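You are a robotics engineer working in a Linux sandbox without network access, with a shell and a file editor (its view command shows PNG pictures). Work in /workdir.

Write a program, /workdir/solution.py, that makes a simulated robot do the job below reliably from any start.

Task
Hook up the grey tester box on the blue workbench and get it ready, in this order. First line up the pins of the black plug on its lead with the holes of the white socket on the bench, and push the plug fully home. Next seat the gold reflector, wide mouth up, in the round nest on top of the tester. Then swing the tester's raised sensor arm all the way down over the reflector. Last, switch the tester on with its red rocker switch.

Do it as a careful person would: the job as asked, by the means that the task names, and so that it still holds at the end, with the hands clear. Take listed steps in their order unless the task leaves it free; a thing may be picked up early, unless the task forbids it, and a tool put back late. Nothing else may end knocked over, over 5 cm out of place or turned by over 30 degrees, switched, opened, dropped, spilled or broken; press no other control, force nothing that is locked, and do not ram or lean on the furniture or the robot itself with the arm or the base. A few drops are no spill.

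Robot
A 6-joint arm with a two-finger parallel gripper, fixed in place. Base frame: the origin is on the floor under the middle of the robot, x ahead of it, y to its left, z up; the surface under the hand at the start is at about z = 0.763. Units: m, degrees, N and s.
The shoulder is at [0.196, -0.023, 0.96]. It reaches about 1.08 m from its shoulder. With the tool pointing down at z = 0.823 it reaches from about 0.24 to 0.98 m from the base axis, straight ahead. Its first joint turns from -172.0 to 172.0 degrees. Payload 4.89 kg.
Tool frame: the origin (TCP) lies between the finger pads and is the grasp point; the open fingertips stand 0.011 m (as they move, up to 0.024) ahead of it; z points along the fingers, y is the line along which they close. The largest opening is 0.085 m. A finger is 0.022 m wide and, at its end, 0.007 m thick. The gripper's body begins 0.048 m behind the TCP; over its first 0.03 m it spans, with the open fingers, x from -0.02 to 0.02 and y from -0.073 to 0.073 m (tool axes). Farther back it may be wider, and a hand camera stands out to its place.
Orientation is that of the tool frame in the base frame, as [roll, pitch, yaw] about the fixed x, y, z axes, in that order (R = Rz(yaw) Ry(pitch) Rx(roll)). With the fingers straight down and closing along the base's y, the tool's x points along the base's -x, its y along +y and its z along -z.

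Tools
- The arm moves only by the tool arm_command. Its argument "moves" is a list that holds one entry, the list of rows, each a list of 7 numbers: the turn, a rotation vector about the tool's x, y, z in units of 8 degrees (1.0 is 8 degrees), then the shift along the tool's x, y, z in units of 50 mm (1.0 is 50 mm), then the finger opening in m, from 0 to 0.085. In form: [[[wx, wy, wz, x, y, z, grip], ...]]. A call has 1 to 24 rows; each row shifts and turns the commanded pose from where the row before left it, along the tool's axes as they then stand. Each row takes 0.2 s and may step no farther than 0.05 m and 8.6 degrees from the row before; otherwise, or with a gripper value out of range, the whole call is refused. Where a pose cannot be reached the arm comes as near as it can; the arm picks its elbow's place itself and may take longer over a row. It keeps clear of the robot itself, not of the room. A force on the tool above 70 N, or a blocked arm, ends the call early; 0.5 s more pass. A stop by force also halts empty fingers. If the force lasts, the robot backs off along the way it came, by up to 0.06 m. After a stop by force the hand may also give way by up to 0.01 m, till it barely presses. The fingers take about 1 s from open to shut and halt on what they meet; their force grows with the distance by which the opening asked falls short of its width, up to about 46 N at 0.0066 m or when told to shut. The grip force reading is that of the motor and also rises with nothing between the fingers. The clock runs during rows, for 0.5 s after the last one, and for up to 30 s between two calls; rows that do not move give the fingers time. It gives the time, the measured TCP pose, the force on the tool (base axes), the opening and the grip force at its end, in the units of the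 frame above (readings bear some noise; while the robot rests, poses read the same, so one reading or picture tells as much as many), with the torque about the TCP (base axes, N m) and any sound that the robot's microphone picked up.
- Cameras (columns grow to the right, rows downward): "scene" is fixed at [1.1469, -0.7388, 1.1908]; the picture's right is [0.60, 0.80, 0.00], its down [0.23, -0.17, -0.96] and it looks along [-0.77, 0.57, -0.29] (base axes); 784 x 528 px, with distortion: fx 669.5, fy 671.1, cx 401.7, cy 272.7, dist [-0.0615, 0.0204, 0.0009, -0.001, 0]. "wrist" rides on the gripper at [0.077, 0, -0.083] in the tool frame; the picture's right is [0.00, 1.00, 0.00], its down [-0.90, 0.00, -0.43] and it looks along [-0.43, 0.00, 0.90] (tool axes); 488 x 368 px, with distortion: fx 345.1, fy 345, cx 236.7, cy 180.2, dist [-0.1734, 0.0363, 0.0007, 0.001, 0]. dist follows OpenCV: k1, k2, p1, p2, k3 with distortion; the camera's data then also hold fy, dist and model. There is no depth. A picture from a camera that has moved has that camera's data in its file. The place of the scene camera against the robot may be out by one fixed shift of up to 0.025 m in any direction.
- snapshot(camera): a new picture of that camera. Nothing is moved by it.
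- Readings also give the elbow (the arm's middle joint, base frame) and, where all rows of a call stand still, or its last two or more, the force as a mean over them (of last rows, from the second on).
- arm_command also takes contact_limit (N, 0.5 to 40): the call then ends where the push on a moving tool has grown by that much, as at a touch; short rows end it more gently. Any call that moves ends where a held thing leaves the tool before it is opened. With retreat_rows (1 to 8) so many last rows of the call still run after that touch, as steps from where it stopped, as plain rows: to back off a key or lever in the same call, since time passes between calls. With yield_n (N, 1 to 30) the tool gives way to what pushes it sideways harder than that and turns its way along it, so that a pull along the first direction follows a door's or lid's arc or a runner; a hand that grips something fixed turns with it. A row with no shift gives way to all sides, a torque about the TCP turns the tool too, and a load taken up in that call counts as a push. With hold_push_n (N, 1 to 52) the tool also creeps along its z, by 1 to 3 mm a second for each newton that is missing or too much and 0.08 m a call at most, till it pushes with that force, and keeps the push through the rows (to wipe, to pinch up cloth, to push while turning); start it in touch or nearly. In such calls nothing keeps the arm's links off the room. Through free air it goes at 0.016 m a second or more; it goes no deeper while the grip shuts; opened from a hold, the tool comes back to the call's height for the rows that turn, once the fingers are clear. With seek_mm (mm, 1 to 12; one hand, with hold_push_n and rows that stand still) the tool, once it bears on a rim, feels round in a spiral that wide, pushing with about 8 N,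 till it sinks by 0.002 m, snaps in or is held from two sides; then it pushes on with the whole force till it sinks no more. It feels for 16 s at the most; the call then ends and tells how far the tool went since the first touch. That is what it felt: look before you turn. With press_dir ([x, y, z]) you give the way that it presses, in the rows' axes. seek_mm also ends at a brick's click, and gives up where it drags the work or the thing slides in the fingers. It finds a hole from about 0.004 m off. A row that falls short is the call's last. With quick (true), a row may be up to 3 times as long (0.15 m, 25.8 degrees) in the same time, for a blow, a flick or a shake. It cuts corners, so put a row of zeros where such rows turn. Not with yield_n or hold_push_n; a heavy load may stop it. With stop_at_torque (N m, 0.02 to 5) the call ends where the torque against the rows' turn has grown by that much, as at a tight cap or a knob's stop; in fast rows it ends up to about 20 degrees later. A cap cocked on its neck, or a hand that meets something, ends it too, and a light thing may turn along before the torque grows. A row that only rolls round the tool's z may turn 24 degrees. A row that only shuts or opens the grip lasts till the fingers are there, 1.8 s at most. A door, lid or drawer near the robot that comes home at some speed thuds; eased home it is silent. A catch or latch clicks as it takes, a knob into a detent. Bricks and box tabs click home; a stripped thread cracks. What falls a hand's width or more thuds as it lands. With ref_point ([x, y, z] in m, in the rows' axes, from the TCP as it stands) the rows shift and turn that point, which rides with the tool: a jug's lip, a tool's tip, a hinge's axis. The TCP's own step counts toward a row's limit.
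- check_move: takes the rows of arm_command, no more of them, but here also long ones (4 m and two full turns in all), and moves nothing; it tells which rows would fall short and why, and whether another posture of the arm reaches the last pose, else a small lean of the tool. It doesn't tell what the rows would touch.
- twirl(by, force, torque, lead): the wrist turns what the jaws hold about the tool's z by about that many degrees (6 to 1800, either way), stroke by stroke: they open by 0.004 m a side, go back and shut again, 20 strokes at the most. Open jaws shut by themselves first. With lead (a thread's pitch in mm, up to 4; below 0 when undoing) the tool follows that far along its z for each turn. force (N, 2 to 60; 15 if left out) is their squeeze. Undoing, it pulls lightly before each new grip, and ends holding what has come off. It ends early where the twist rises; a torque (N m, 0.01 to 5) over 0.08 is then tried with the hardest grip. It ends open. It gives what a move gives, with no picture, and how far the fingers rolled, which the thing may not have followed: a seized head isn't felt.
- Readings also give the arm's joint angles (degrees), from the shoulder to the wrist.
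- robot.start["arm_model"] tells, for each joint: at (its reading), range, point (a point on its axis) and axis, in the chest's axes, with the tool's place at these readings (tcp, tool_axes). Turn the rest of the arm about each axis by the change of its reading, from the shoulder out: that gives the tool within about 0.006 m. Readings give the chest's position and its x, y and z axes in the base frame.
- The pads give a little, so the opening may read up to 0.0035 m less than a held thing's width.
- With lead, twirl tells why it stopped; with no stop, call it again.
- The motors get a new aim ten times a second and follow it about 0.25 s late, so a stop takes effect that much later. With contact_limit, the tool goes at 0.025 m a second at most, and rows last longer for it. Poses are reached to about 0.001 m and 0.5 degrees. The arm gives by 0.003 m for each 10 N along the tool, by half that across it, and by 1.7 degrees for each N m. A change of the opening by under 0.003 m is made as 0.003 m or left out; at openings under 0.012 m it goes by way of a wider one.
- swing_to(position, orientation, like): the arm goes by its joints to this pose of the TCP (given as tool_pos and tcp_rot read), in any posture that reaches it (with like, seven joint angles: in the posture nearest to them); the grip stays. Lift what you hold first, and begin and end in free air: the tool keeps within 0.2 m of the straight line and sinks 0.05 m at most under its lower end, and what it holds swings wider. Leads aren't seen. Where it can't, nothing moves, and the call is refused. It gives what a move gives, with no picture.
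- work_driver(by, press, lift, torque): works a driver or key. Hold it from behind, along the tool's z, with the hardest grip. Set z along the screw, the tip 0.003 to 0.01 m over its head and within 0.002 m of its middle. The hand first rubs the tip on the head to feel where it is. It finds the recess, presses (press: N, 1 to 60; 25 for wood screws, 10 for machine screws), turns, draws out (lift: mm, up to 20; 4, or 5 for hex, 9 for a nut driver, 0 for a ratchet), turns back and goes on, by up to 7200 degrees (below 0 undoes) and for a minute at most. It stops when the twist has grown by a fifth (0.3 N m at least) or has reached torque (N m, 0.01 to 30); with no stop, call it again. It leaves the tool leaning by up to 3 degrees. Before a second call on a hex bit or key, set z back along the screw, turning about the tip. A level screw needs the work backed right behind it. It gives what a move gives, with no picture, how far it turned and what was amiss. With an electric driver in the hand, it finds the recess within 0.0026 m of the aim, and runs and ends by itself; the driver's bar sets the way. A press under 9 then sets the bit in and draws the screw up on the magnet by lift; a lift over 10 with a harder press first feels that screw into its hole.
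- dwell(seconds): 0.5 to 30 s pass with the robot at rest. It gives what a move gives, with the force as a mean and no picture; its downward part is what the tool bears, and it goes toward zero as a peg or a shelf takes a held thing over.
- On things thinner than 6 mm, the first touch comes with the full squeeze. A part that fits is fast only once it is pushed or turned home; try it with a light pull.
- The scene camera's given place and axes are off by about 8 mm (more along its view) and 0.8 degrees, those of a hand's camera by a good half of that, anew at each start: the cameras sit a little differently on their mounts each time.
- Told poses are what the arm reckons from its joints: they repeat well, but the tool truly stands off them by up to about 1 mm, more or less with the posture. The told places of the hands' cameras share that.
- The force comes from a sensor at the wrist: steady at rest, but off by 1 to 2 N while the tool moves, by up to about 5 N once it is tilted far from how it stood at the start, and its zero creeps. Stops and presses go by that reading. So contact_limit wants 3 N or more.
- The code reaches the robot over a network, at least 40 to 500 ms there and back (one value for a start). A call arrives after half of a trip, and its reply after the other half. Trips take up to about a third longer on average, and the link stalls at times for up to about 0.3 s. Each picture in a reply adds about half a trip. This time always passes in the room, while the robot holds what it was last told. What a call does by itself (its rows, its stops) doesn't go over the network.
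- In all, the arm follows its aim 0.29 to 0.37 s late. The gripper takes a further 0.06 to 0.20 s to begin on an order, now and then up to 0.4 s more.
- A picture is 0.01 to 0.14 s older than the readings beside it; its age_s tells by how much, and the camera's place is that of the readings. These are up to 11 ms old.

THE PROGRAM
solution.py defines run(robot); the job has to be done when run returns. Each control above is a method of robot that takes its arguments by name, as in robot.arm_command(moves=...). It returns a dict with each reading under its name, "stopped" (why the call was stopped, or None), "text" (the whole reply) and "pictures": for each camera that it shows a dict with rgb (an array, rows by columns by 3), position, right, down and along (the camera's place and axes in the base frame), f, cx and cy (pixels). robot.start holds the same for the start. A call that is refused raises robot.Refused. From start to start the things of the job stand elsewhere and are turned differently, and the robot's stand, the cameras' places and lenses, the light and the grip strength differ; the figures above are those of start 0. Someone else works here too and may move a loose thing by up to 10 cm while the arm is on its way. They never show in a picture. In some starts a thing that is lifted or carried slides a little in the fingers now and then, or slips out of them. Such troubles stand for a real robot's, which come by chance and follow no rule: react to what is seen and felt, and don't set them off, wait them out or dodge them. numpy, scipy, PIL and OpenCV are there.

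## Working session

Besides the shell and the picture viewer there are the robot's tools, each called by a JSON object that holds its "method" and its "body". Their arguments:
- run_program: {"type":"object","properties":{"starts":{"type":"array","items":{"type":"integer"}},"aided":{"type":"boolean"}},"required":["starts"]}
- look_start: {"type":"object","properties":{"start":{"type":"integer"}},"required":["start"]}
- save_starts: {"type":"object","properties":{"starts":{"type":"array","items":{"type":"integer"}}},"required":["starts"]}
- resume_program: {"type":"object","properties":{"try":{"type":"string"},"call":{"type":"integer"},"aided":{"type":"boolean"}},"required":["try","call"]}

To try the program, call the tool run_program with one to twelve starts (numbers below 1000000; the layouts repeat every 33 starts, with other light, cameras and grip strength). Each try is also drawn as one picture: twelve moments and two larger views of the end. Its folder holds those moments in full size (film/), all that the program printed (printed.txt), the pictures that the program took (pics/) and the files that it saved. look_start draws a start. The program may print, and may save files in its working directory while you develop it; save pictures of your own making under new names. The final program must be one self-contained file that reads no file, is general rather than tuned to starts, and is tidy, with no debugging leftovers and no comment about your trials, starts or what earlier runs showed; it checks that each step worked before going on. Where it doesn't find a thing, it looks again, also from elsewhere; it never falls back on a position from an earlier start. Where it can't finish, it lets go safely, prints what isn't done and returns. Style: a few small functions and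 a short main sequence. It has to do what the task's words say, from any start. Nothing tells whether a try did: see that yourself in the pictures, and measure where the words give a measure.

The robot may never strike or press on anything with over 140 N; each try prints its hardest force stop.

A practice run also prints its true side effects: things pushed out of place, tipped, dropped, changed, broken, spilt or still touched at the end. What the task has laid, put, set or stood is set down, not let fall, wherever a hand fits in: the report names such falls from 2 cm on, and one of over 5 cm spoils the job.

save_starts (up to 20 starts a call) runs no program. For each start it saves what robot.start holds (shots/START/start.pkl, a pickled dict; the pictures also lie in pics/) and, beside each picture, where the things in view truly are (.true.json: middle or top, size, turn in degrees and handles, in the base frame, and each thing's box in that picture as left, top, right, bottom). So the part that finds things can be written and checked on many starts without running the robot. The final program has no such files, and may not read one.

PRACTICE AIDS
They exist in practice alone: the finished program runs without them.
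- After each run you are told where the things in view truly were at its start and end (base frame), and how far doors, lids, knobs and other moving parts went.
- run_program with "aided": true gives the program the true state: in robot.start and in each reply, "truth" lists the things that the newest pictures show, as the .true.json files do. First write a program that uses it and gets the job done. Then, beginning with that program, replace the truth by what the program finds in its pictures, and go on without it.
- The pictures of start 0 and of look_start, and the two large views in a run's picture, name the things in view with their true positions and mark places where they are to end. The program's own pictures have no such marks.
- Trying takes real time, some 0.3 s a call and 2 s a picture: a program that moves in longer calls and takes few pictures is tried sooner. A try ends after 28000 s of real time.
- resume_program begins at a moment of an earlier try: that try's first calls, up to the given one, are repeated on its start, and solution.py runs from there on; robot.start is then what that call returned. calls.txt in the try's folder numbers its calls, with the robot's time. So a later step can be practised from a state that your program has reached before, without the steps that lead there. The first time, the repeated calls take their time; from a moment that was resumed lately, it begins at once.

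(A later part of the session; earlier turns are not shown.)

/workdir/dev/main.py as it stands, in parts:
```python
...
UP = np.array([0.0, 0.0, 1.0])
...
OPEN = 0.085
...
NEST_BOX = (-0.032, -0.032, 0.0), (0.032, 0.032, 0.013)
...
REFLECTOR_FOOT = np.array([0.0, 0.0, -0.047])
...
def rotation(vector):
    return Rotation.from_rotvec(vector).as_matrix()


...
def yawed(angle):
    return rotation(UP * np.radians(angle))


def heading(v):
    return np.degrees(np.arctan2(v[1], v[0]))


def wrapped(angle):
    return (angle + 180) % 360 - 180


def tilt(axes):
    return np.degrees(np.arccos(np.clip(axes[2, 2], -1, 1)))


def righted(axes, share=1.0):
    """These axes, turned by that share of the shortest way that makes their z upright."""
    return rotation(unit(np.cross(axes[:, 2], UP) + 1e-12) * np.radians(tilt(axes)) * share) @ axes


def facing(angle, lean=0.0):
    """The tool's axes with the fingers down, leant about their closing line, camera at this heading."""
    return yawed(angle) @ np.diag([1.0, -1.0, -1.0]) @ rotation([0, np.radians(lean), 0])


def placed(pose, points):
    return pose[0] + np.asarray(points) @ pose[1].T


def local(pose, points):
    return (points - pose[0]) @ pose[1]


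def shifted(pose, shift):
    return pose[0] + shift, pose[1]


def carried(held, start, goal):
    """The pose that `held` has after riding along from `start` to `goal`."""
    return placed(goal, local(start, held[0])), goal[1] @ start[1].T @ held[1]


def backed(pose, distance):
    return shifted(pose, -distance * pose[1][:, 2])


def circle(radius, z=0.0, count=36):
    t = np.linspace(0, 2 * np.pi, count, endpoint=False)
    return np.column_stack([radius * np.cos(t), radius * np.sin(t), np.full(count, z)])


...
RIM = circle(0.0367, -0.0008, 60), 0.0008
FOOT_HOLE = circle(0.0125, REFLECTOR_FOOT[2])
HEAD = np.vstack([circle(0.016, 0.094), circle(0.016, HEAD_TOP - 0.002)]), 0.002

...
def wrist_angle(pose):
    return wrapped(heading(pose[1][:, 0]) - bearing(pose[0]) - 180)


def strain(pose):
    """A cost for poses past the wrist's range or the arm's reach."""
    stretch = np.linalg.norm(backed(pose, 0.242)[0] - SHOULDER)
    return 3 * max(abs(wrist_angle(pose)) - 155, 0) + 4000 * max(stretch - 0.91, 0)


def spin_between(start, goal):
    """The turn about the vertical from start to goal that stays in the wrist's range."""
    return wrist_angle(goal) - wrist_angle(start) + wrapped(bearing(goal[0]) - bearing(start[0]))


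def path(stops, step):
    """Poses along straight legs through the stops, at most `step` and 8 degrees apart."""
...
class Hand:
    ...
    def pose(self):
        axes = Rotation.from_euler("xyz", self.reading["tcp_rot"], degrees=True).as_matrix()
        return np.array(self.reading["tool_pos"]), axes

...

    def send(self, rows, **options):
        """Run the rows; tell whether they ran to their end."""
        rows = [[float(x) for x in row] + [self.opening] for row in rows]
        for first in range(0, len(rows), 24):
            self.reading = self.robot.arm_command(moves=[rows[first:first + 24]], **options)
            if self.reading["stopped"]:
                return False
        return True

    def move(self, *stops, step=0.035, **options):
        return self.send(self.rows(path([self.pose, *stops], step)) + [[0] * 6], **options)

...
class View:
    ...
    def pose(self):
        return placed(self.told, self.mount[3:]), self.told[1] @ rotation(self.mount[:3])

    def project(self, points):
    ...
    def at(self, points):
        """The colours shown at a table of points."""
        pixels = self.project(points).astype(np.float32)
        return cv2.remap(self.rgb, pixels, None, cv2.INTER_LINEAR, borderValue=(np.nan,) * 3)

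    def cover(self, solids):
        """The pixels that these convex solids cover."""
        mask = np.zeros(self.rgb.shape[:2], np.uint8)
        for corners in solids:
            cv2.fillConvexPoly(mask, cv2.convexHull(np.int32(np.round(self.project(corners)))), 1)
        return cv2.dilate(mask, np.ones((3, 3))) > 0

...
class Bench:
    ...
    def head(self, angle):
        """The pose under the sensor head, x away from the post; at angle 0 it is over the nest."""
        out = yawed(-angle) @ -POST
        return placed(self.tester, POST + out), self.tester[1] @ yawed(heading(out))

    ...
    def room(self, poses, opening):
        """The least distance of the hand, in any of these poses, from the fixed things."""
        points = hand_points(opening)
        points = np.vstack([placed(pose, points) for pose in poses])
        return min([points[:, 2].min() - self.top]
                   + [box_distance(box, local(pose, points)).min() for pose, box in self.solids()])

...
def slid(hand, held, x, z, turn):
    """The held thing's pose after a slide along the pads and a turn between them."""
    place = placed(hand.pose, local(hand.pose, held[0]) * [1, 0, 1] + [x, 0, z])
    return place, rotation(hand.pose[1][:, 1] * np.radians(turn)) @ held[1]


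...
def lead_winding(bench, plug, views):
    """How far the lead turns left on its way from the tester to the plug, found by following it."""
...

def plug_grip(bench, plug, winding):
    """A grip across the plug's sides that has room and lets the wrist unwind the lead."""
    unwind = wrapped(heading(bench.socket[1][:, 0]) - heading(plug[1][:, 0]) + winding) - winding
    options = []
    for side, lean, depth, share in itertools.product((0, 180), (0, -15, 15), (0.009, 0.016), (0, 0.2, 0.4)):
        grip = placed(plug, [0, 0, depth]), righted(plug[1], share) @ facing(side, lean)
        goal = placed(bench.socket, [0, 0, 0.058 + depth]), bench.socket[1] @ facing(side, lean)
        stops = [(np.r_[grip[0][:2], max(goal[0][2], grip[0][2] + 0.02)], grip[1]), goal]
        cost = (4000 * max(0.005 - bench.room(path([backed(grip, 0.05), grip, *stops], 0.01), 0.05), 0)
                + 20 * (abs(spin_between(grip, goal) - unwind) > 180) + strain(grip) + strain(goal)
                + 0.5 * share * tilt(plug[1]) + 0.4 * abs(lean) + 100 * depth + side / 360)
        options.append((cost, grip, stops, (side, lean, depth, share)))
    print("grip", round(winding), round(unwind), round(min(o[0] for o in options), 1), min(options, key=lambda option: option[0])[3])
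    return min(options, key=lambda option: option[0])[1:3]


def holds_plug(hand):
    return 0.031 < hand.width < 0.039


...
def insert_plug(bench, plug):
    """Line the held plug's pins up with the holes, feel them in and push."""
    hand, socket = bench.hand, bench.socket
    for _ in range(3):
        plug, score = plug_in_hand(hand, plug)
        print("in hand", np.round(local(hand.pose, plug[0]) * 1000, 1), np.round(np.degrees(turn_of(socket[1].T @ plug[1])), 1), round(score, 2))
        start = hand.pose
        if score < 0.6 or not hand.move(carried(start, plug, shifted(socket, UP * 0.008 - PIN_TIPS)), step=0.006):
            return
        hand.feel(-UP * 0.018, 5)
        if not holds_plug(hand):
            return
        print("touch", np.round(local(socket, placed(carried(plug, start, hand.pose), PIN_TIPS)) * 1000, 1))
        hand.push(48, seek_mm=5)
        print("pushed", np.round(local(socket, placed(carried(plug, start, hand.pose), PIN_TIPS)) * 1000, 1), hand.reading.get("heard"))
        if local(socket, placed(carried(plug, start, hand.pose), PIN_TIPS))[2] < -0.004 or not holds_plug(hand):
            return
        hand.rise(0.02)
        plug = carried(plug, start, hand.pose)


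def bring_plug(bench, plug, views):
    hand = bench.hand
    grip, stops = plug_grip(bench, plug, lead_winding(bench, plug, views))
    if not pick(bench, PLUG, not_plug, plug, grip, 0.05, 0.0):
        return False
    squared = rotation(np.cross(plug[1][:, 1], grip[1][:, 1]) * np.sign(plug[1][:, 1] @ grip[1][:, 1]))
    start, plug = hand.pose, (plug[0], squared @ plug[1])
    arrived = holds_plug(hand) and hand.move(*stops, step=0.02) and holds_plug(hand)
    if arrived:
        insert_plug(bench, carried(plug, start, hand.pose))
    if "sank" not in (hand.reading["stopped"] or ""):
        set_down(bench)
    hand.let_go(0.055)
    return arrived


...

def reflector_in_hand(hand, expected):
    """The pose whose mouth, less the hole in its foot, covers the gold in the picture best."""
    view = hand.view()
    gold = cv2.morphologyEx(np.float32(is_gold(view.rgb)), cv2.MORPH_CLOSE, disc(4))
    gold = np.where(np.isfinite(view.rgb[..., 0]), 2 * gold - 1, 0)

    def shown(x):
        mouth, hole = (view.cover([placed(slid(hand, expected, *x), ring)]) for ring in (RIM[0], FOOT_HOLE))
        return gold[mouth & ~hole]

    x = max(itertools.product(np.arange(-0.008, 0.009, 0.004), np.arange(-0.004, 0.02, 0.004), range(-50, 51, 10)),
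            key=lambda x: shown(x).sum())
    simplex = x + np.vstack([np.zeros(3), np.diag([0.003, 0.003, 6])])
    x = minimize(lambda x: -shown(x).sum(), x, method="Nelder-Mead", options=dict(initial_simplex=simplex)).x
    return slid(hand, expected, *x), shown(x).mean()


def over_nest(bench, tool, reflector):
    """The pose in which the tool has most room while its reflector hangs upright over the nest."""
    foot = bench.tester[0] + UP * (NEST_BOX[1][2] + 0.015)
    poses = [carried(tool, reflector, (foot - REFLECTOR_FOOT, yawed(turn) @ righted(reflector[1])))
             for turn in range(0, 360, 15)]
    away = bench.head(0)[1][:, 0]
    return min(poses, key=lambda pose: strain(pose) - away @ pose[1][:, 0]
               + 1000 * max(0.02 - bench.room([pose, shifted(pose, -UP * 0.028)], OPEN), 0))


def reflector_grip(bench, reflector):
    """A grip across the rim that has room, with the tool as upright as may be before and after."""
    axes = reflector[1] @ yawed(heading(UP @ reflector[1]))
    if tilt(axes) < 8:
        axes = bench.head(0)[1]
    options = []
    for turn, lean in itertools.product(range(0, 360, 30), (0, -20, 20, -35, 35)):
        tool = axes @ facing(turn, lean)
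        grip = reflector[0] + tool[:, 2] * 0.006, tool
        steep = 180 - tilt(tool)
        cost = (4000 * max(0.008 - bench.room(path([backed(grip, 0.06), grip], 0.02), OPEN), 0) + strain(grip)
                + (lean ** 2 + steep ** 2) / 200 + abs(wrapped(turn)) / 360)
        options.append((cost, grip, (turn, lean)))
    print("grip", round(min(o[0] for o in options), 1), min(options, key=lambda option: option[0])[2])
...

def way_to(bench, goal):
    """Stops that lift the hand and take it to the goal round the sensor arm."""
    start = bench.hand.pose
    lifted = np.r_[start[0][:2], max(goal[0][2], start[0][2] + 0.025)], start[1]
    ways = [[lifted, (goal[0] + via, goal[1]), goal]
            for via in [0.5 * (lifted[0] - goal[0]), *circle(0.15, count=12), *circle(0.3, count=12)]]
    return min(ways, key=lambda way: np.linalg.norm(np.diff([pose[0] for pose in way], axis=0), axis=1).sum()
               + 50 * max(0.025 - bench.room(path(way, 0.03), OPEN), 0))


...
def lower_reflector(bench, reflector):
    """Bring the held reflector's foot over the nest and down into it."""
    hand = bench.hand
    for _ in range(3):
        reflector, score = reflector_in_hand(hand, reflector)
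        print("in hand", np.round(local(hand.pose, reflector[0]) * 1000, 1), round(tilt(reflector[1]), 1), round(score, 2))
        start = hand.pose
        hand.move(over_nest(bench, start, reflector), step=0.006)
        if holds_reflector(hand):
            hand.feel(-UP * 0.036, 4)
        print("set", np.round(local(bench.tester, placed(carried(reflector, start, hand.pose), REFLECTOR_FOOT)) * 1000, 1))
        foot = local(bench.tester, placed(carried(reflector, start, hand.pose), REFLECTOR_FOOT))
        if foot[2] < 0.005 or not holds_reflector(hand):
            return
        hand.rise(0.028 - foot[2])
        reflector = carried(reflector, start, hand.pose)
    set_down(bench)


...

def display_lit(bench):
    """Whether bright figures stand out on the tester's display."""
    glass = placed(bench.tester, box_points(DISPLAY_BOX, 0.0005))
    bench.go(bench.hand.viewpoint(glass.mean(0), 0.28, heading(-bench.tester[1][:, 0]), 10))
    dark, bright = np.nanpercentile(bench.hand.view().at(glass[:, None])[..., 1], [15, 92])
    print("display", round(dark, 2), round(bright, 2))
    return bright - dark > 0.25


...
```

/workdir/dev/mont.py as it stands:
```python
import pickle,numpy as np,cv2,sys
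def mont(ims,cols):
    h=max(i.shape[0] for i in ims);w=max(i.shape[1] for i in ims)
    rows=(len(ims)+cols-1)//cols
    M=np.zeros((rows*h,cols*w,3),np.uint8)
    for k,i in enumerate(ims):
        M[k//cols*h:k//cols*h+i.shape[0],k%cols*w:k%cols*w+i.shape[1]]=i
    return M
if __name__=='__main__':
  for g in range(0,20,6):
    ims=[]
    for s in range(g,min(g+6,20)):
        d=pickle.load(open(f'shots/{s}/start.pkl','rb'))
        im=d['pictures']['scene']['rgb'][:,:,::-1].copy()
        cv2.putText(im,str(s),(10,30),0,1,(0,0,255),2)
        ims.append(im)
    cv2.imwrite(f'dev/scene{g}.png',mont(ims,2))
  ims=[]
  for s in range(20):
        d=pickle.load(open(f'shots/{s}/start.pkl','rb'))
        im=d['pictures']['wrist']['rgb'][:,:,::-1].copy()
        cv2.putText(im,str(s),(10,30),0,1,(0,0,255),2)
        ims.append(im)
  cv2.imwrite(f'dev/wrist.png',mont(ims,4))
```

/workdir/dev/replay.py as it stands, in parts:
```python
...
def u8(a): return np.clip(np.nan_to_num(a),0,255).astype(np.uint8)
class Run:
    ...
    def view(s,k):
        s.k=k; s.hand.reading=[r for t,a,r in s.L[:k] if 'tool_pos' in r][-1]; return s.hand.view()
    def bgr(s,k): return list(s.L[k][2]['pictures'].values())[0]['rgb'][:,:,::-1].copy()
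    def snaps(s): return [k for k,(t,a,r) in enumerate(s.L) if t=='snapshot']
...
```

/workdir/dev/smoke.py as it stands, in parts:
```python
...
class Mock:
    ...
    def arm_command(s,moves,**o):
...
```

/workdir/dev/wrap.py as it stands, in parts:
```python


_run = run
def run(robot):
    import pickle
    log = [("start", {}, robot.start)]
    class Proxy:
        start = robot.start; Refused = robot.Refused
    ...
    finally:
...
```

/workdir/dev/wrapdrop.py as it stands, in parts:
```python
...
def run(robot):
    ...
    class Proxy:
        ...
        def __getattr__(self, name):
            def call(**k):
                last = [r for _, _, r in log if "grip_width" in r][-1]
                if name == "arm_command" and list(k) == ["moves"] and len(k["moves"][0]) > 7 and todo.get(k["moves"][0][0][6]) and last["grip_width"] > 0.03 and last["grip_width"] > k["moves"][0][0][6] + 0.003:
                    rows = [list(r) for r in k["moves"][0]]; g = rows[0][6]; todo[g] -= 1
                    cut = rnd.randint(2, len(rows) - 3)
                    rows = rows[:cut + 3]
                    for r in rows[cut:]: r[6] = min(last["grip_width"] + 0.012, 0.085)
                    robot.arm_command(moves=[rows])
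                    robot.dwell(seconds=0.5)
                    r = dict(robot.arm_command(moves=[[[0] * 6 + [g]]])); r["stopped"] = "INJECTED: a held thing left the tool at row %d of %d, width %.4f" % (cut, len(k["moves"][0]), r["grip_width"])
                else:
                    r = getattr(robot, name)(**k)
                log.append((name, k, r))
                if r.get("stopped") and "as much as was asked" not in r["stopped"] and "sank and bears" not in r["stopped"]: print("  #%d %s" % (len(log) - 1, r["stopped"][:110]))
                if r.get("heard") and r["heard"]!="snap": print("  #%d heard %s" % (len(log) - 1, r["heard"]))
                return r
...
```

View /workdir/dev/m0.png

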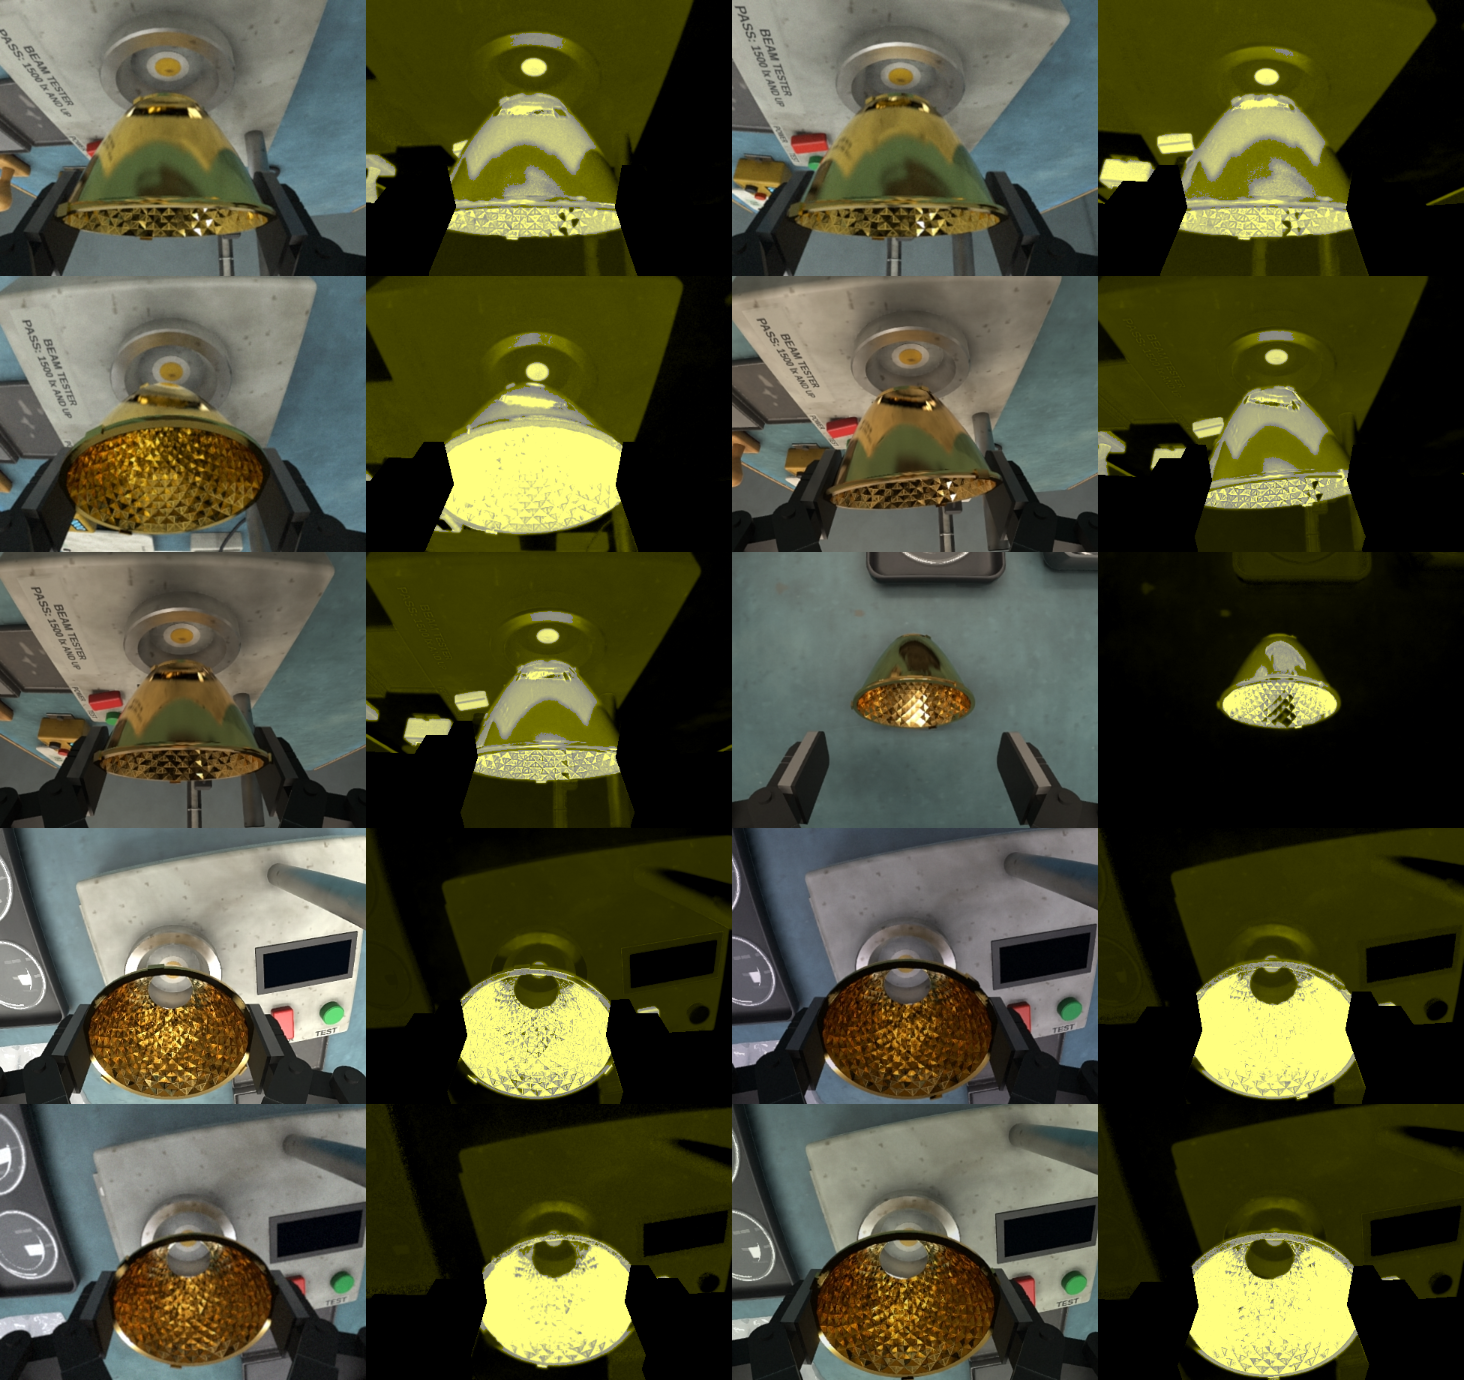

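```bash
cd /workdir/dev; cat > t16.py <<'E'
from replay import *
import time
BOWL=np.vstack([RIM[0]*[1.02,1.02,0]]+[circle(r,z) for r,z in ((0.030,-0.018),(0.022,-0.036),(0.015,-0.047))])
def rih(hand,view,expected):
    r,g,b=np.moveaxis(view.rgb,-1,0)
    gold=np.nan_to_num(np.clip((np.log(g/b)-0.25)/0.1,-1,1))
    def shown(x):
        body,mouth,hole=(view.cover([placed(slid(hand,expected,*x),ring)]) for ring in (BOWL,RIM[0],FOOT_HOLE))
        return gold[body&~(mouth&hole)]
    x=max(itertools.product(np.arange(-0.008,0.009,0.004),np.arange(-0.004,0.02,0.004),range(-50,51,10)),key=lambda x:shown(x).sum())
    simplex=x+np.vstack([np.zeros(3),np.diag([0.003,0.003,6])])
    x=minimize(lambda x:-shown(x).sum(),x,method="Nelder-Mead",options=dict(initial_simplex=simplex)).x
    return slid(hand,expected,*x),shown(x).mean(),gold,x
ims=[]
for run,st,ks in [(13,43,((103,-35),(107,-35),(134,-20))),(13,48,((106,-35),(110,-35),(143,-35))),(12,38,((71,0),)),(12,33,((67,0),)),(11,17,((71,0),)),(12,41,((71,0),))]:
    R=Run(run,st)
    for k,lean in ks:
        v=R.view(k); im=R.bgr(k); h=R.hand
        ex=(placed(h.pose,[0,0,-0.006]),h.pose[1]@facing(0,lean).T)
        t=time.time(); p,s,gold,x=rih(h,v,ex)
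        print(run,st,k,np.round(x*[1000,1000,1],1),round(s,2),round(time.time()-t,1),'foot',local(h.pose,placed(p,REFLECTOR_FOOT))*1000, 'exp', local(h.pose,placed(ex,REFLECTOR_FOOT))*1000)
        for q in v.project(placed(p,BOWL)): cv2.circle(im,tuple(np.int32(np.round(q))),1,(0,0,255),-1)
        m=u8(np.dstack([gold*127+127]*3))
        ims+= [cv2.resize(x,(366,276),interpolation=cv2.INTER_AREA) for x in (im,m)]
cv2.imwrite('m0.png',mont(ims,4))
E
python t16.py
```

```text
13 43 103 [-1.2 -0.4  3.3] 0.87 0.3 foot [27.9 -0.  30.5] exp [27.   0.  32.5]
13 43 107 [-1.3  0.5  2.4] 0.88 0.3 foot [27.3 -0.  31.8] exp [27.   0.  32.5]
13 43 134 [ 0.7  1.1 -0.9] 0.85 0.3 foot [16.1 -0.  39.5] exp [16.1 -0.  38.2]
13 48 106 [-3.2  5.4 -1. ] 0.86 0.2 foot [23.   0.  38.4] exp [27.   0.  32.5]
13 48 110 [-7.8 12.8 21.8] 0.86 0.2 foot [31.5 -0.  32.5] exp [27.   0.  32.5]
13 48 143 [-7.5 12.4 20.5] 0.94 0.2 foot [31.2 -0.  33.1] exp [27.  -0.  32.5]
12 38 71 [-0.1  2.7 -0.6] 0.9 0.3 foot [-0.5 -0.  43.7] exp [ 0. -0. 41.]
12 33 67 [-0.6  1.4 -0.5] 0.89 0.3 foot [-1.   0.  42.4] exp [-0.  0. 41.]
11 17 71 [-0.7  1.9  1.3] 0.89 0.3 foot [ 0.3  0.  42.9] exp [ 0. -0. 41.]
12 41 71 [-0.7  2.  -1. ] 0.89 0.3 foot [-1.5  0.  43. ] exp [-0.  0. 41.]
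```

View /workdir/dev/m0.png

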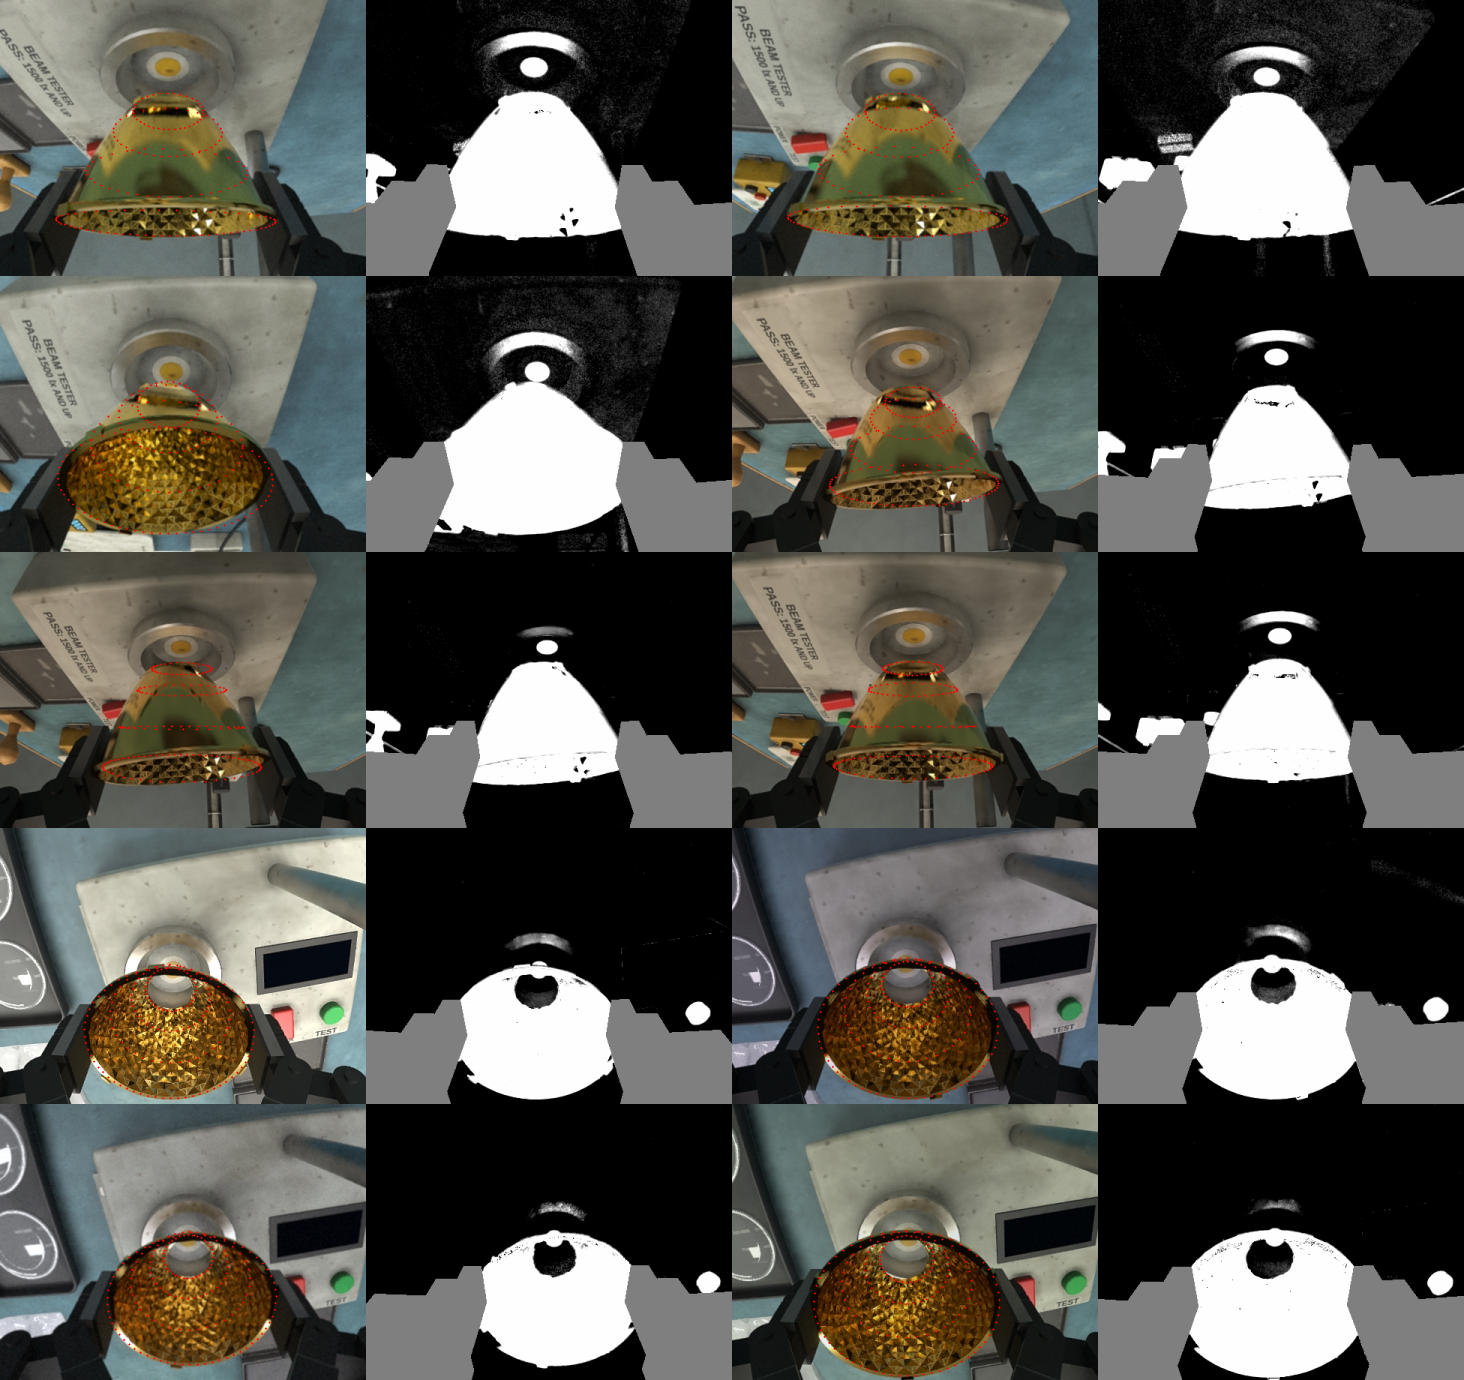

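```bash
cd /workdir/dev; cat > t16.py <<'E'
from replay import *
import time
def bowl(prof): return np.vstack([RIM[0]]+[circle(r,z) for r,z in prof])
def rih(hand,view,expected,BOWL):
    r,g,b=np.moveaxis(view.rgb,-1,0)
    gold=np.nan_to_num(np.clip((np.log(g/b)-0.3)/0.1,-1,1))
    usual=np.array([0.004,0.004,10,4])
    def pose_at(x):
        place,axes=slid(hand,expected,*(x*usual)[:3])
        return place, rotation(np.cross(hand.pose[1][:,1],axes[:,2])*np.radians(x[3]*usual[3]))@axes
    def misfit(x):
        body,mouth,hole=(view.cover([placed(pose_at(x),ring)]) for ring in (BOWL,RIM[0],FOOT_HOLE))
        return 60*x@x-gold[body&~(mouth&hole)].sum()
    x=min(map(np.array,itertools.product(range(-2,3),range(-1,5),range(-5,6),[0])),key=misfit)
    res=minimize(misfit,x,method="Nelder-Mead",options=dict(initial_simplex=x+0.7*np.eye(5,4,-1)))
    return pose_at(res.x),res.fun,gold,res.x*usual
D=[]
for run,st,ks in [(13,43,((103,-35),(107,-35),(134,-20),(138,-20))),(13,48,((106,-35),(110,-35),(114,-35),(143,-35))),(12,38,((71,0),)),(12,33,((67,0),)),(11,17,((71,0),)),(12,41,((71,0),))]:
    for k,lean in ks:
        R=Run(run,st); v=R.view(k); h=R.hand
        D.append((R,k,v,h,(placed(h.pose,[0,0,-0.006]),h.pose[1]@facing(0,lean).T)))
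if len(sys.argv)>1:
  for prof in [((a,-0.018),(b,-0.036),(c,-0.047)) for a in (0.028,0.0295) for b in (0.019,0.0205) for c in (0.013,0.0145)]:
    print(prof, round(sum(rih(h,v,ex,bowl(prof))[1] for R,k,v,h,ex in D[:8])))
else:
  ims=[]; B=bowl(((0.0295,-0.018),(0.0205,-0.036),(0.0145,-0.047)))
  for R,k,v,h,ex in D:
        im=R.bgr(k); t=time.time(); p,s,gold,x=rih(h,v,ex,B)
        print(R.d[-11:],k,np.round(x*[1000,1000,1,1],1),round(s,2),round(time.time()-t,1),'foot',local(h.pose,placed(p,REFLECTOR_FOOT))*1000, 'exp', local(h.pose,placed(ex,REFLECTOR_FOOT))*1000)
        for q in v.project(placed(p,B)): cv2.circle(im,tuple(np.int32(np.round(q))),1,(0,0,255),-1)
        ims+= [im[80:,60:428]]
  cv2.imwrite('m0.png',mont(ims,4))
E
python t16.py 1; python t16.py
```

```text
((0.028, -0.018), (0.019, -0.036), (0.013, -0.047)) -224706
((0.028, -0.018), (0.019, -0.036), (0.0145, -0.047)) -225007
((0.028, -0.018), (0.0205, -0.036), (0.013, -0.047)) -224636
((0.028, -0.018), (0.0205, -0.036), (0.0145, -0.047)) -225493
((0.0295, -0.018), (0.019, -0.036), (0.013, -0.047)) -224129
((0.0295, -0.018), (0.019, -0.036), (0.0145, -0.047)) -225172
((0.0295, -0.018), (0.0205, -0.036), (0.013, -0.047)) -224219
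((0.0295, -0.018), (0.0205, -0.036), (0.0145, -0.047)) -225411
013_start43 103 [-0.2 -1.2  1.7 -0.7] -32367.24 0.4 foot [27.9 -0.6 30.5] exp [27.   0.  32.5]
013_start43 107 [-0.  -1.4  2.2 -0.7] -32773.39 0.4 foot [28.4 -0.5 30. ] exp [27.   0.  32.5]
013_start43 134 [ 1.4 -0.2 -1.3 -4.8] -36272.12 0.5 foot [16.5 -3.9 38.2] exp [16.1 -0.  38.2]
013_start43 138 [ 1.1  0.1 -1.2 -4.2] -35952.09 0.4 foot [16.2 -3.5 38.5] exp [16.1 -0.  38.2]
013_start48 106 [-1.3 -0.6  2.3 -5. ] -21916.11 0.4 foot [27.1 -4.1 30.6] exp [27.   0.  32.5]
013_start48 110 [-1.3  0.1  2.1 -4.9] -22076.9 0.5 foot [27.  -4.  31.4] exp [27.   0.  32.5]
013_start48 114 [-1.3 -0.9  2.9 -5.1] -22006.29 0.5 foot [27.5 -4.2 30. ] exp [27.  -0.  32.5]
013_start48 143 [-0.7  1.1  2.4 -0. ] -22046.51 0.4 foot [27.8 -0.  32.4] exp [27.  -0.  32.5]
012_start38 71 [ 0.9  0.9 -0.9 -0.1] -26204.36 0.4 foot [ 0.1 -0.  41.9] exp [ 0. -0. 41.]
012_start33 67 [ 0.3 -0.1 -0.9 -0. ] -29422.95 0.4 foot [-0.4 -0.  40.9] exp [-0.  0. 41.]
011_start17 71 [0.2 0.3 0.8 0.2] -25741.02 0.4 foot [ 0.8  0.2 41.3] exp [ 0. -0. 41.]
012_start41 71 [ 1.2 -1.3 -0.3 -1.9] -32020.55 0.4 foot [ 0.9 -1.5 39.7] exp [-0.  0. 41.]
```

View /workdir/dev/m0.png

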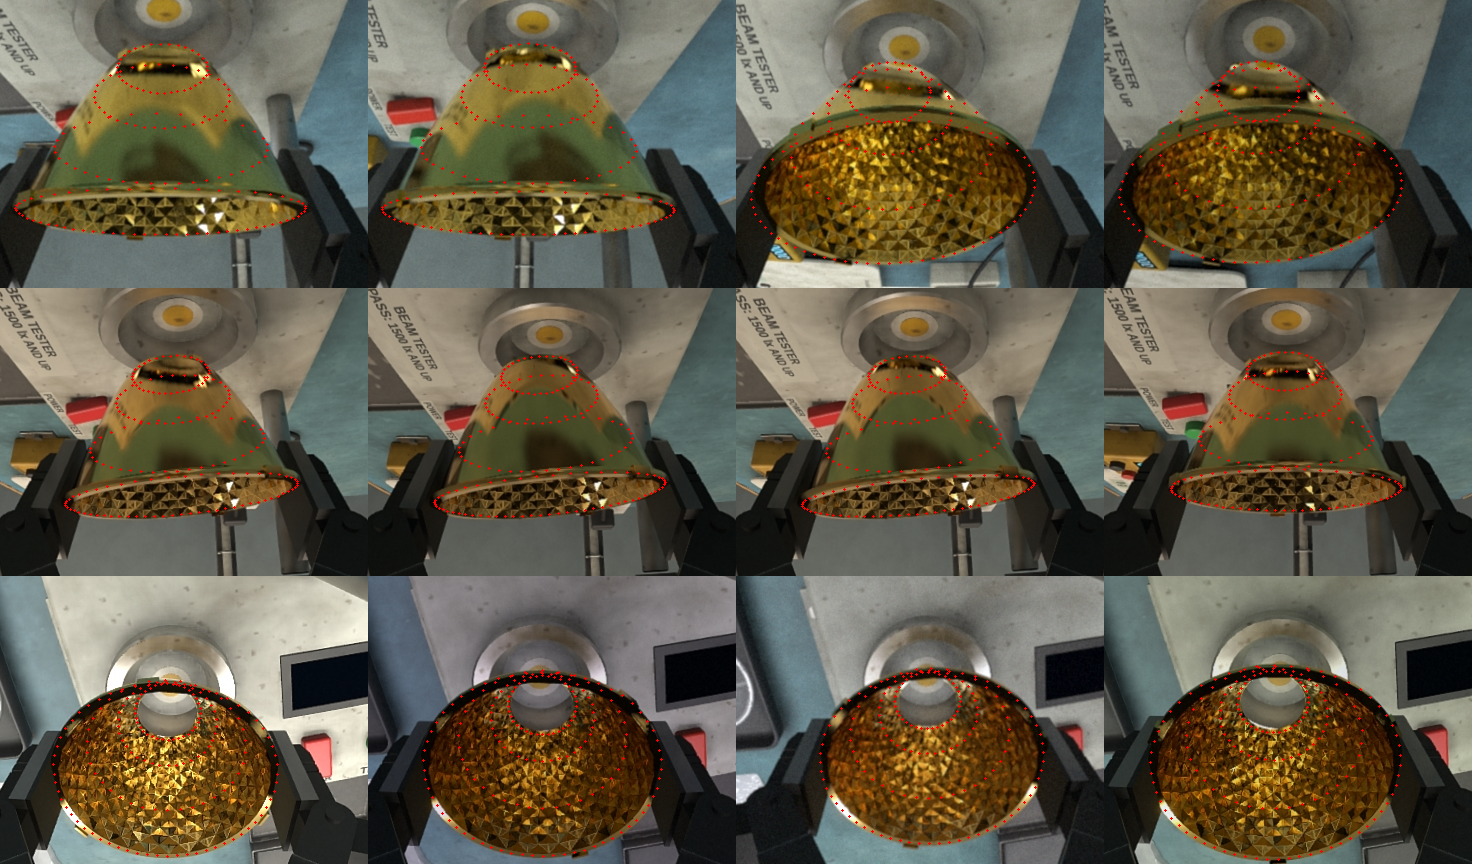

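```bash
cd /workdir/dev; cat > t17.py <<'E'
from replay import *
out=[]
for d in sorted(glob.glob('/workdir/runs/0[01]*_start*')):
    run,st=int(d.split('/')[-1][:3]),int(d.split('start')[1])
    if run not in (8,9,11,12,13): continue
    R=Run(run,st)
    ks=[k for k in R.snaps() if 0.068<[r for t,a,r in R.L[:k] if 'grip_width' in r][-1]['grip_width']<0.08]
    for k in ks[:1]:
        v=R.view(k); q=np.log(v.rgb[...,1]/v.rgb[...,2])
        p=v.at(placed(R.bench.tester,circle(0.04)[None])); p=np.log(p[...,1]/p[...,2])
        out.append((st,round(float(np.nanpercentile(q[:120],70)),2),round(float(np.nanpercentile(p,25)),2)))
print(out)
R=Run(13,48); v=R.view(106); q=np.log(v.rgb[...,1]/v.rgb[...,2]); print(np.percentile(q[200:250,200:300],[5,25,50,75]))
R=Run(13,43); v=R.view(103); q=np.log(v.rgb[...,1]/v.rgb[...,2]); print(np.percentile(q[180:250,160:300],[5,25,50,75]))
E
python t17.py
```

```text
[(1, 0.13, 0.14), (2, 0.13, 0.14), (3, 0.09, 0.1), (4, 0.16, 0.16), (5, 0.12, 0.12), (6, 0.09, 0.09), (10, 0.12, 0.13), (11, 0.08, 0.08), (12, 0.12, 0.12), (13, 0.16, 0.16), (14, 0.08, 0.09), (15, 0.1, 0.11), (16, 0.1, 0.11), (7, 0.08, 0.09), (9, 0.12, 0.13), (17, 0.08, 0.07), (18, 0.11, 0.1), (19, 0.1, 0.09), (8, 0.11, 0.1), (33, 0.12, 0.11), (34, 0.09, 0.09), (35, 0.13, 0.13), (36, 0.08, 0.08), (37, 0.12, 0.14), (38, 0.11, 0.1), (39, 0.12, 0.12), (40, 0.1, 0.09), (41, 0.1, 0.09), (42, 0.11, 0.1), (43, 0.15, 0.14), (44, 0.1, 0.1), (47, 0.11, 0.11), (48, 0.11, 0.11)]
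[0.5 0.5 0.5 0.6]
[0.6 0.6 0.6 0.8]
```

```bash
cd /workdir/dev; python - <<'E'
s=open('main.py').read()
def rep(a,b,n=1):
    global s
    assert s.count(a)==n,(a,s.count(a))
    s=s.replace(a,b)
def between(a,b,new):
    global s
    i=s.index(a); j=s.index(b,i); s=s[:i]+new+s[j:]
rep('''FOOT_HOLE = circle(0.0125, REFLECTOR_FOOT[2])
''','''BOWL = np.vstack([RIM[0], circle(0.029, -0.018), circle(0.0205, -0.036), circle(0.0145, REFLECTOR_FOOT[2])])
FOOT_HOLE = circle(0.0125, REFLECTOR_FOOT[2])
''')
between('    def send(self, rows','    def move(self','''    def gripped(self, rows):
        return [[float(x) for x in row] + [self.opening] for row in rows]

    def send(self, rows, **options):
        """Run the rows; tell whether they ran to their end."""
        for first in range(0, len(rows), 24):
            self.reading = self.robot.arm_command(moves=[self.gripped(rows[first:first + 24])], **options)
            if self.reading["stopped"] or "out of reach" in self.reading["text"]:
                return False
        return True

    def reaches(self, stops):
        poses = path([self.pose, *stops], 0.05)
        rows = self.rows(poses[::-(len(poses) // 24 + 1)][::-1])
        return "fall short" not in self.robot.check_move(moves=[self.gripped(rows)])["text"]

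    def cheapest(self, options):
        """Of (cost, stops) pairs, the cheapest stops that the arm can pass through."""
        ranked = [stops for _, stops in sorted(options, key=lambda option: option[0])]
        best = next(filter(self.reaches, ranked[:30]), ranked[0])
        print("choice", [r is best for r in ranked].index(True), [round(c, 1) for c, r in options if r is best], round(180 - tilt(best[-1][1])), round(wrist_angle(best[-1])))
        return best

''')
between('def plug_grip(bench','def holds_plug','''def plug_way(bench, plug, winding):
    """Stops to the plug, at its sides, above it and over the socket: with room, unwinding the lead."""
    unwind = wrapped(heading(bench.socket[1][:, 0]) - heading(plug[1][:, 0]) + winding) - winding
    options = []
    for side, lean, depth, share in itertools.product((0, 180), (0, -15, 15), (0.009, 0.016), (0, 0.2, 0.4)):
        grip = placed(plug, [0, 0, depth]), righted(plug[1], share) @ facing(side, lean)
        goal = placed(bench.socket, [0, 0, 0.058 + depth]), bench.socket[1] @ facing(side, lean)
        stops = [backed(grip, 0.05), grip, shifted(grip, UP * max(goal[0][2] - grip[0][2], 0.02)), goal]
        cost = (4000 * max(0.005 - bench.room(path(stops, 0.01), 0.05), 0)
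                + 20 * (abs(spin_between(grip, goal) - unwind) > 180) + strain(grip) + strain(goal)
                + 0.5 * share * tilt(plug[1]) + 0.4 * abs(lean) + 100 * depth + side / 360)
        options.append((cost, stops))
    return bench.hand.cheapest(options)


''')
rep("    grip, stops = plug_grip(bench, plug, lead_winding(bench, plug, views))\n","    _, grip, *stops = plug_way(bench, plug, lead_winding(bench, plug, views))\n")
between('def reflector_in_hand(hand','def way_to(bench','''def reflector_in_hand(hand, expected):
    """The pose near the expected one whose bowl covers the yellow in the picture best."""
    view = hand.view()
    yellow = np.nan_to_num(np.clip(10 * np.log(view.rgb[..., 1] / view.rgb[..., 2]) - 3, -1, 1))

    def pose_at(x):
        place, axes = slid(hand, expected, 0.004 * x[0], 0.004 * x[1], 10 * x[2])
        return place, rotation(np.cross(hand.pose[1][:, 1], axes[:, 2]) * 0.07 * x[3]) @ axes

    def misfit(x):
        bowl, mouth, hole = (view.cover([placed(pose_at(x), ring)]) for ring in (BOWL, RIM[0], FOOT_HOLE))
        return 60 * x @ x - yellow[bowl & ~(mouth & hole)].sum()

    x = min(map(np.array, itertools.product(range(-2, 3), range(-1, 5), range(-5, 6), [0])), key=misfit)
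    x = minimize(misfit, x, method="Nelder-Mead", options=dict(initial_simplex=x + 0.7 * np.eye(5, 4))).x
    print("in hand", np.round(x * [4, 4, 10, 4], 1), round(misfit(x)))
    return pose_at(x)


def over_nest(bench, reflector):
    """The pose in which the tool has most room while its reflector hangs upright over the nest."""
    mouth = bench.tester[0] + UP * (NEST_BOX[1][2] + 0.015) - REFLECTOR_FOOT
    options = []
    for turn in range(0, 360, 15):
        pose = carried(bench.hand.pose, reflector, (mouth, yawed(turn) @ righted(reflector[1])))
        stops = [pose, shifted(pose, -UP * 0.028)]
        options.append((1000 * max(0.02 - bench.room(stops, OPEN), 0) + strain(pose)
                        - bench.head(0)[1][:, 0] @ pose[1][:, 0], stops))
    return bench.hand.cheapest(options)[0]


def reflector_grip(bench, reflector):
    """A grip across the rim that has room, with the tool as upright as may be before and after."""
    axes = reflector[1] @ yawed(heading(UP @ reflector[1]))
    if tilt(axes) < 8:
        axes = bench.head(0)[1]
    options = []
    for turn, lean in itertools.product(range(0, 360, 30), (0, -20, 20, -35, 35, 48, 58)):
        tool = axes @ facing(turn, lean)
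        grip = reflector[0] + tool[:, 2] * 0.006, tool
        stops = [backed(grip, 0.06), grip]
        options.append((4000 * max(0.008 - bench.room(path(stops, 0.02), OPEN), 0) + strain(grip)
                        + ((lean - 3) ** 2 + (180 - tilt(tool)) ** 2) / 200 + abs(wrapped(turn)) / 360, stops))
    return bench.hand.cheapest(options)[1]


''')
rep('''        reflector, score = reflector_in_hand(hand, reflector)
        print("in hand", np.round(local(hand.pose, reflector[0]) * 1000, 1), round(tilt(reflector[1]), 1), round(score, 2))
        start = hand.pose
        hand.move(over_nest(bench, start, reflector), step=0.006)
''','''        start, reflector = hand.pose, reflector_in_hand(hand, reflector)
        hand.move(over_nest(bench, reflector), step=0.006)
''')
rep("over_nest(bench, start, reflector)","over_nest(bench, reflector)")
rep("    display_lit(bench)\n    for _ in range(3):","    for _ in range(3):")
open('main.py','w').write(s)
E
sed -i 's/if name == "arm_command" and list(k)/if name == "arm_command" and list(k)/' wrapdrop.py
python - <<'E'
for f in ('/workdir/dev/wrap.py','/workdir/dev/wrapdrop.py'):
    s=open(f).read()
    s=s.replace('''                if r.get("heard") and''','''                if "out of reach" in r.get("text",""): print("  #%d %s" % (len(log) - 1, r["text"][r["text"].index("out of reach")+40:][:100].splitlines()[0]))
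                if r.get("heard") and''')
    open(f,'w').write(s)
E
cd ..; (cat dev/main.py; echo "DROP=(0,1)"; cat dev/wrapdrop.py) > solution.py; python -m pyflakes dev/main.py 2>&1 | head
```

```text
python3.13: No module named pyflakes
```

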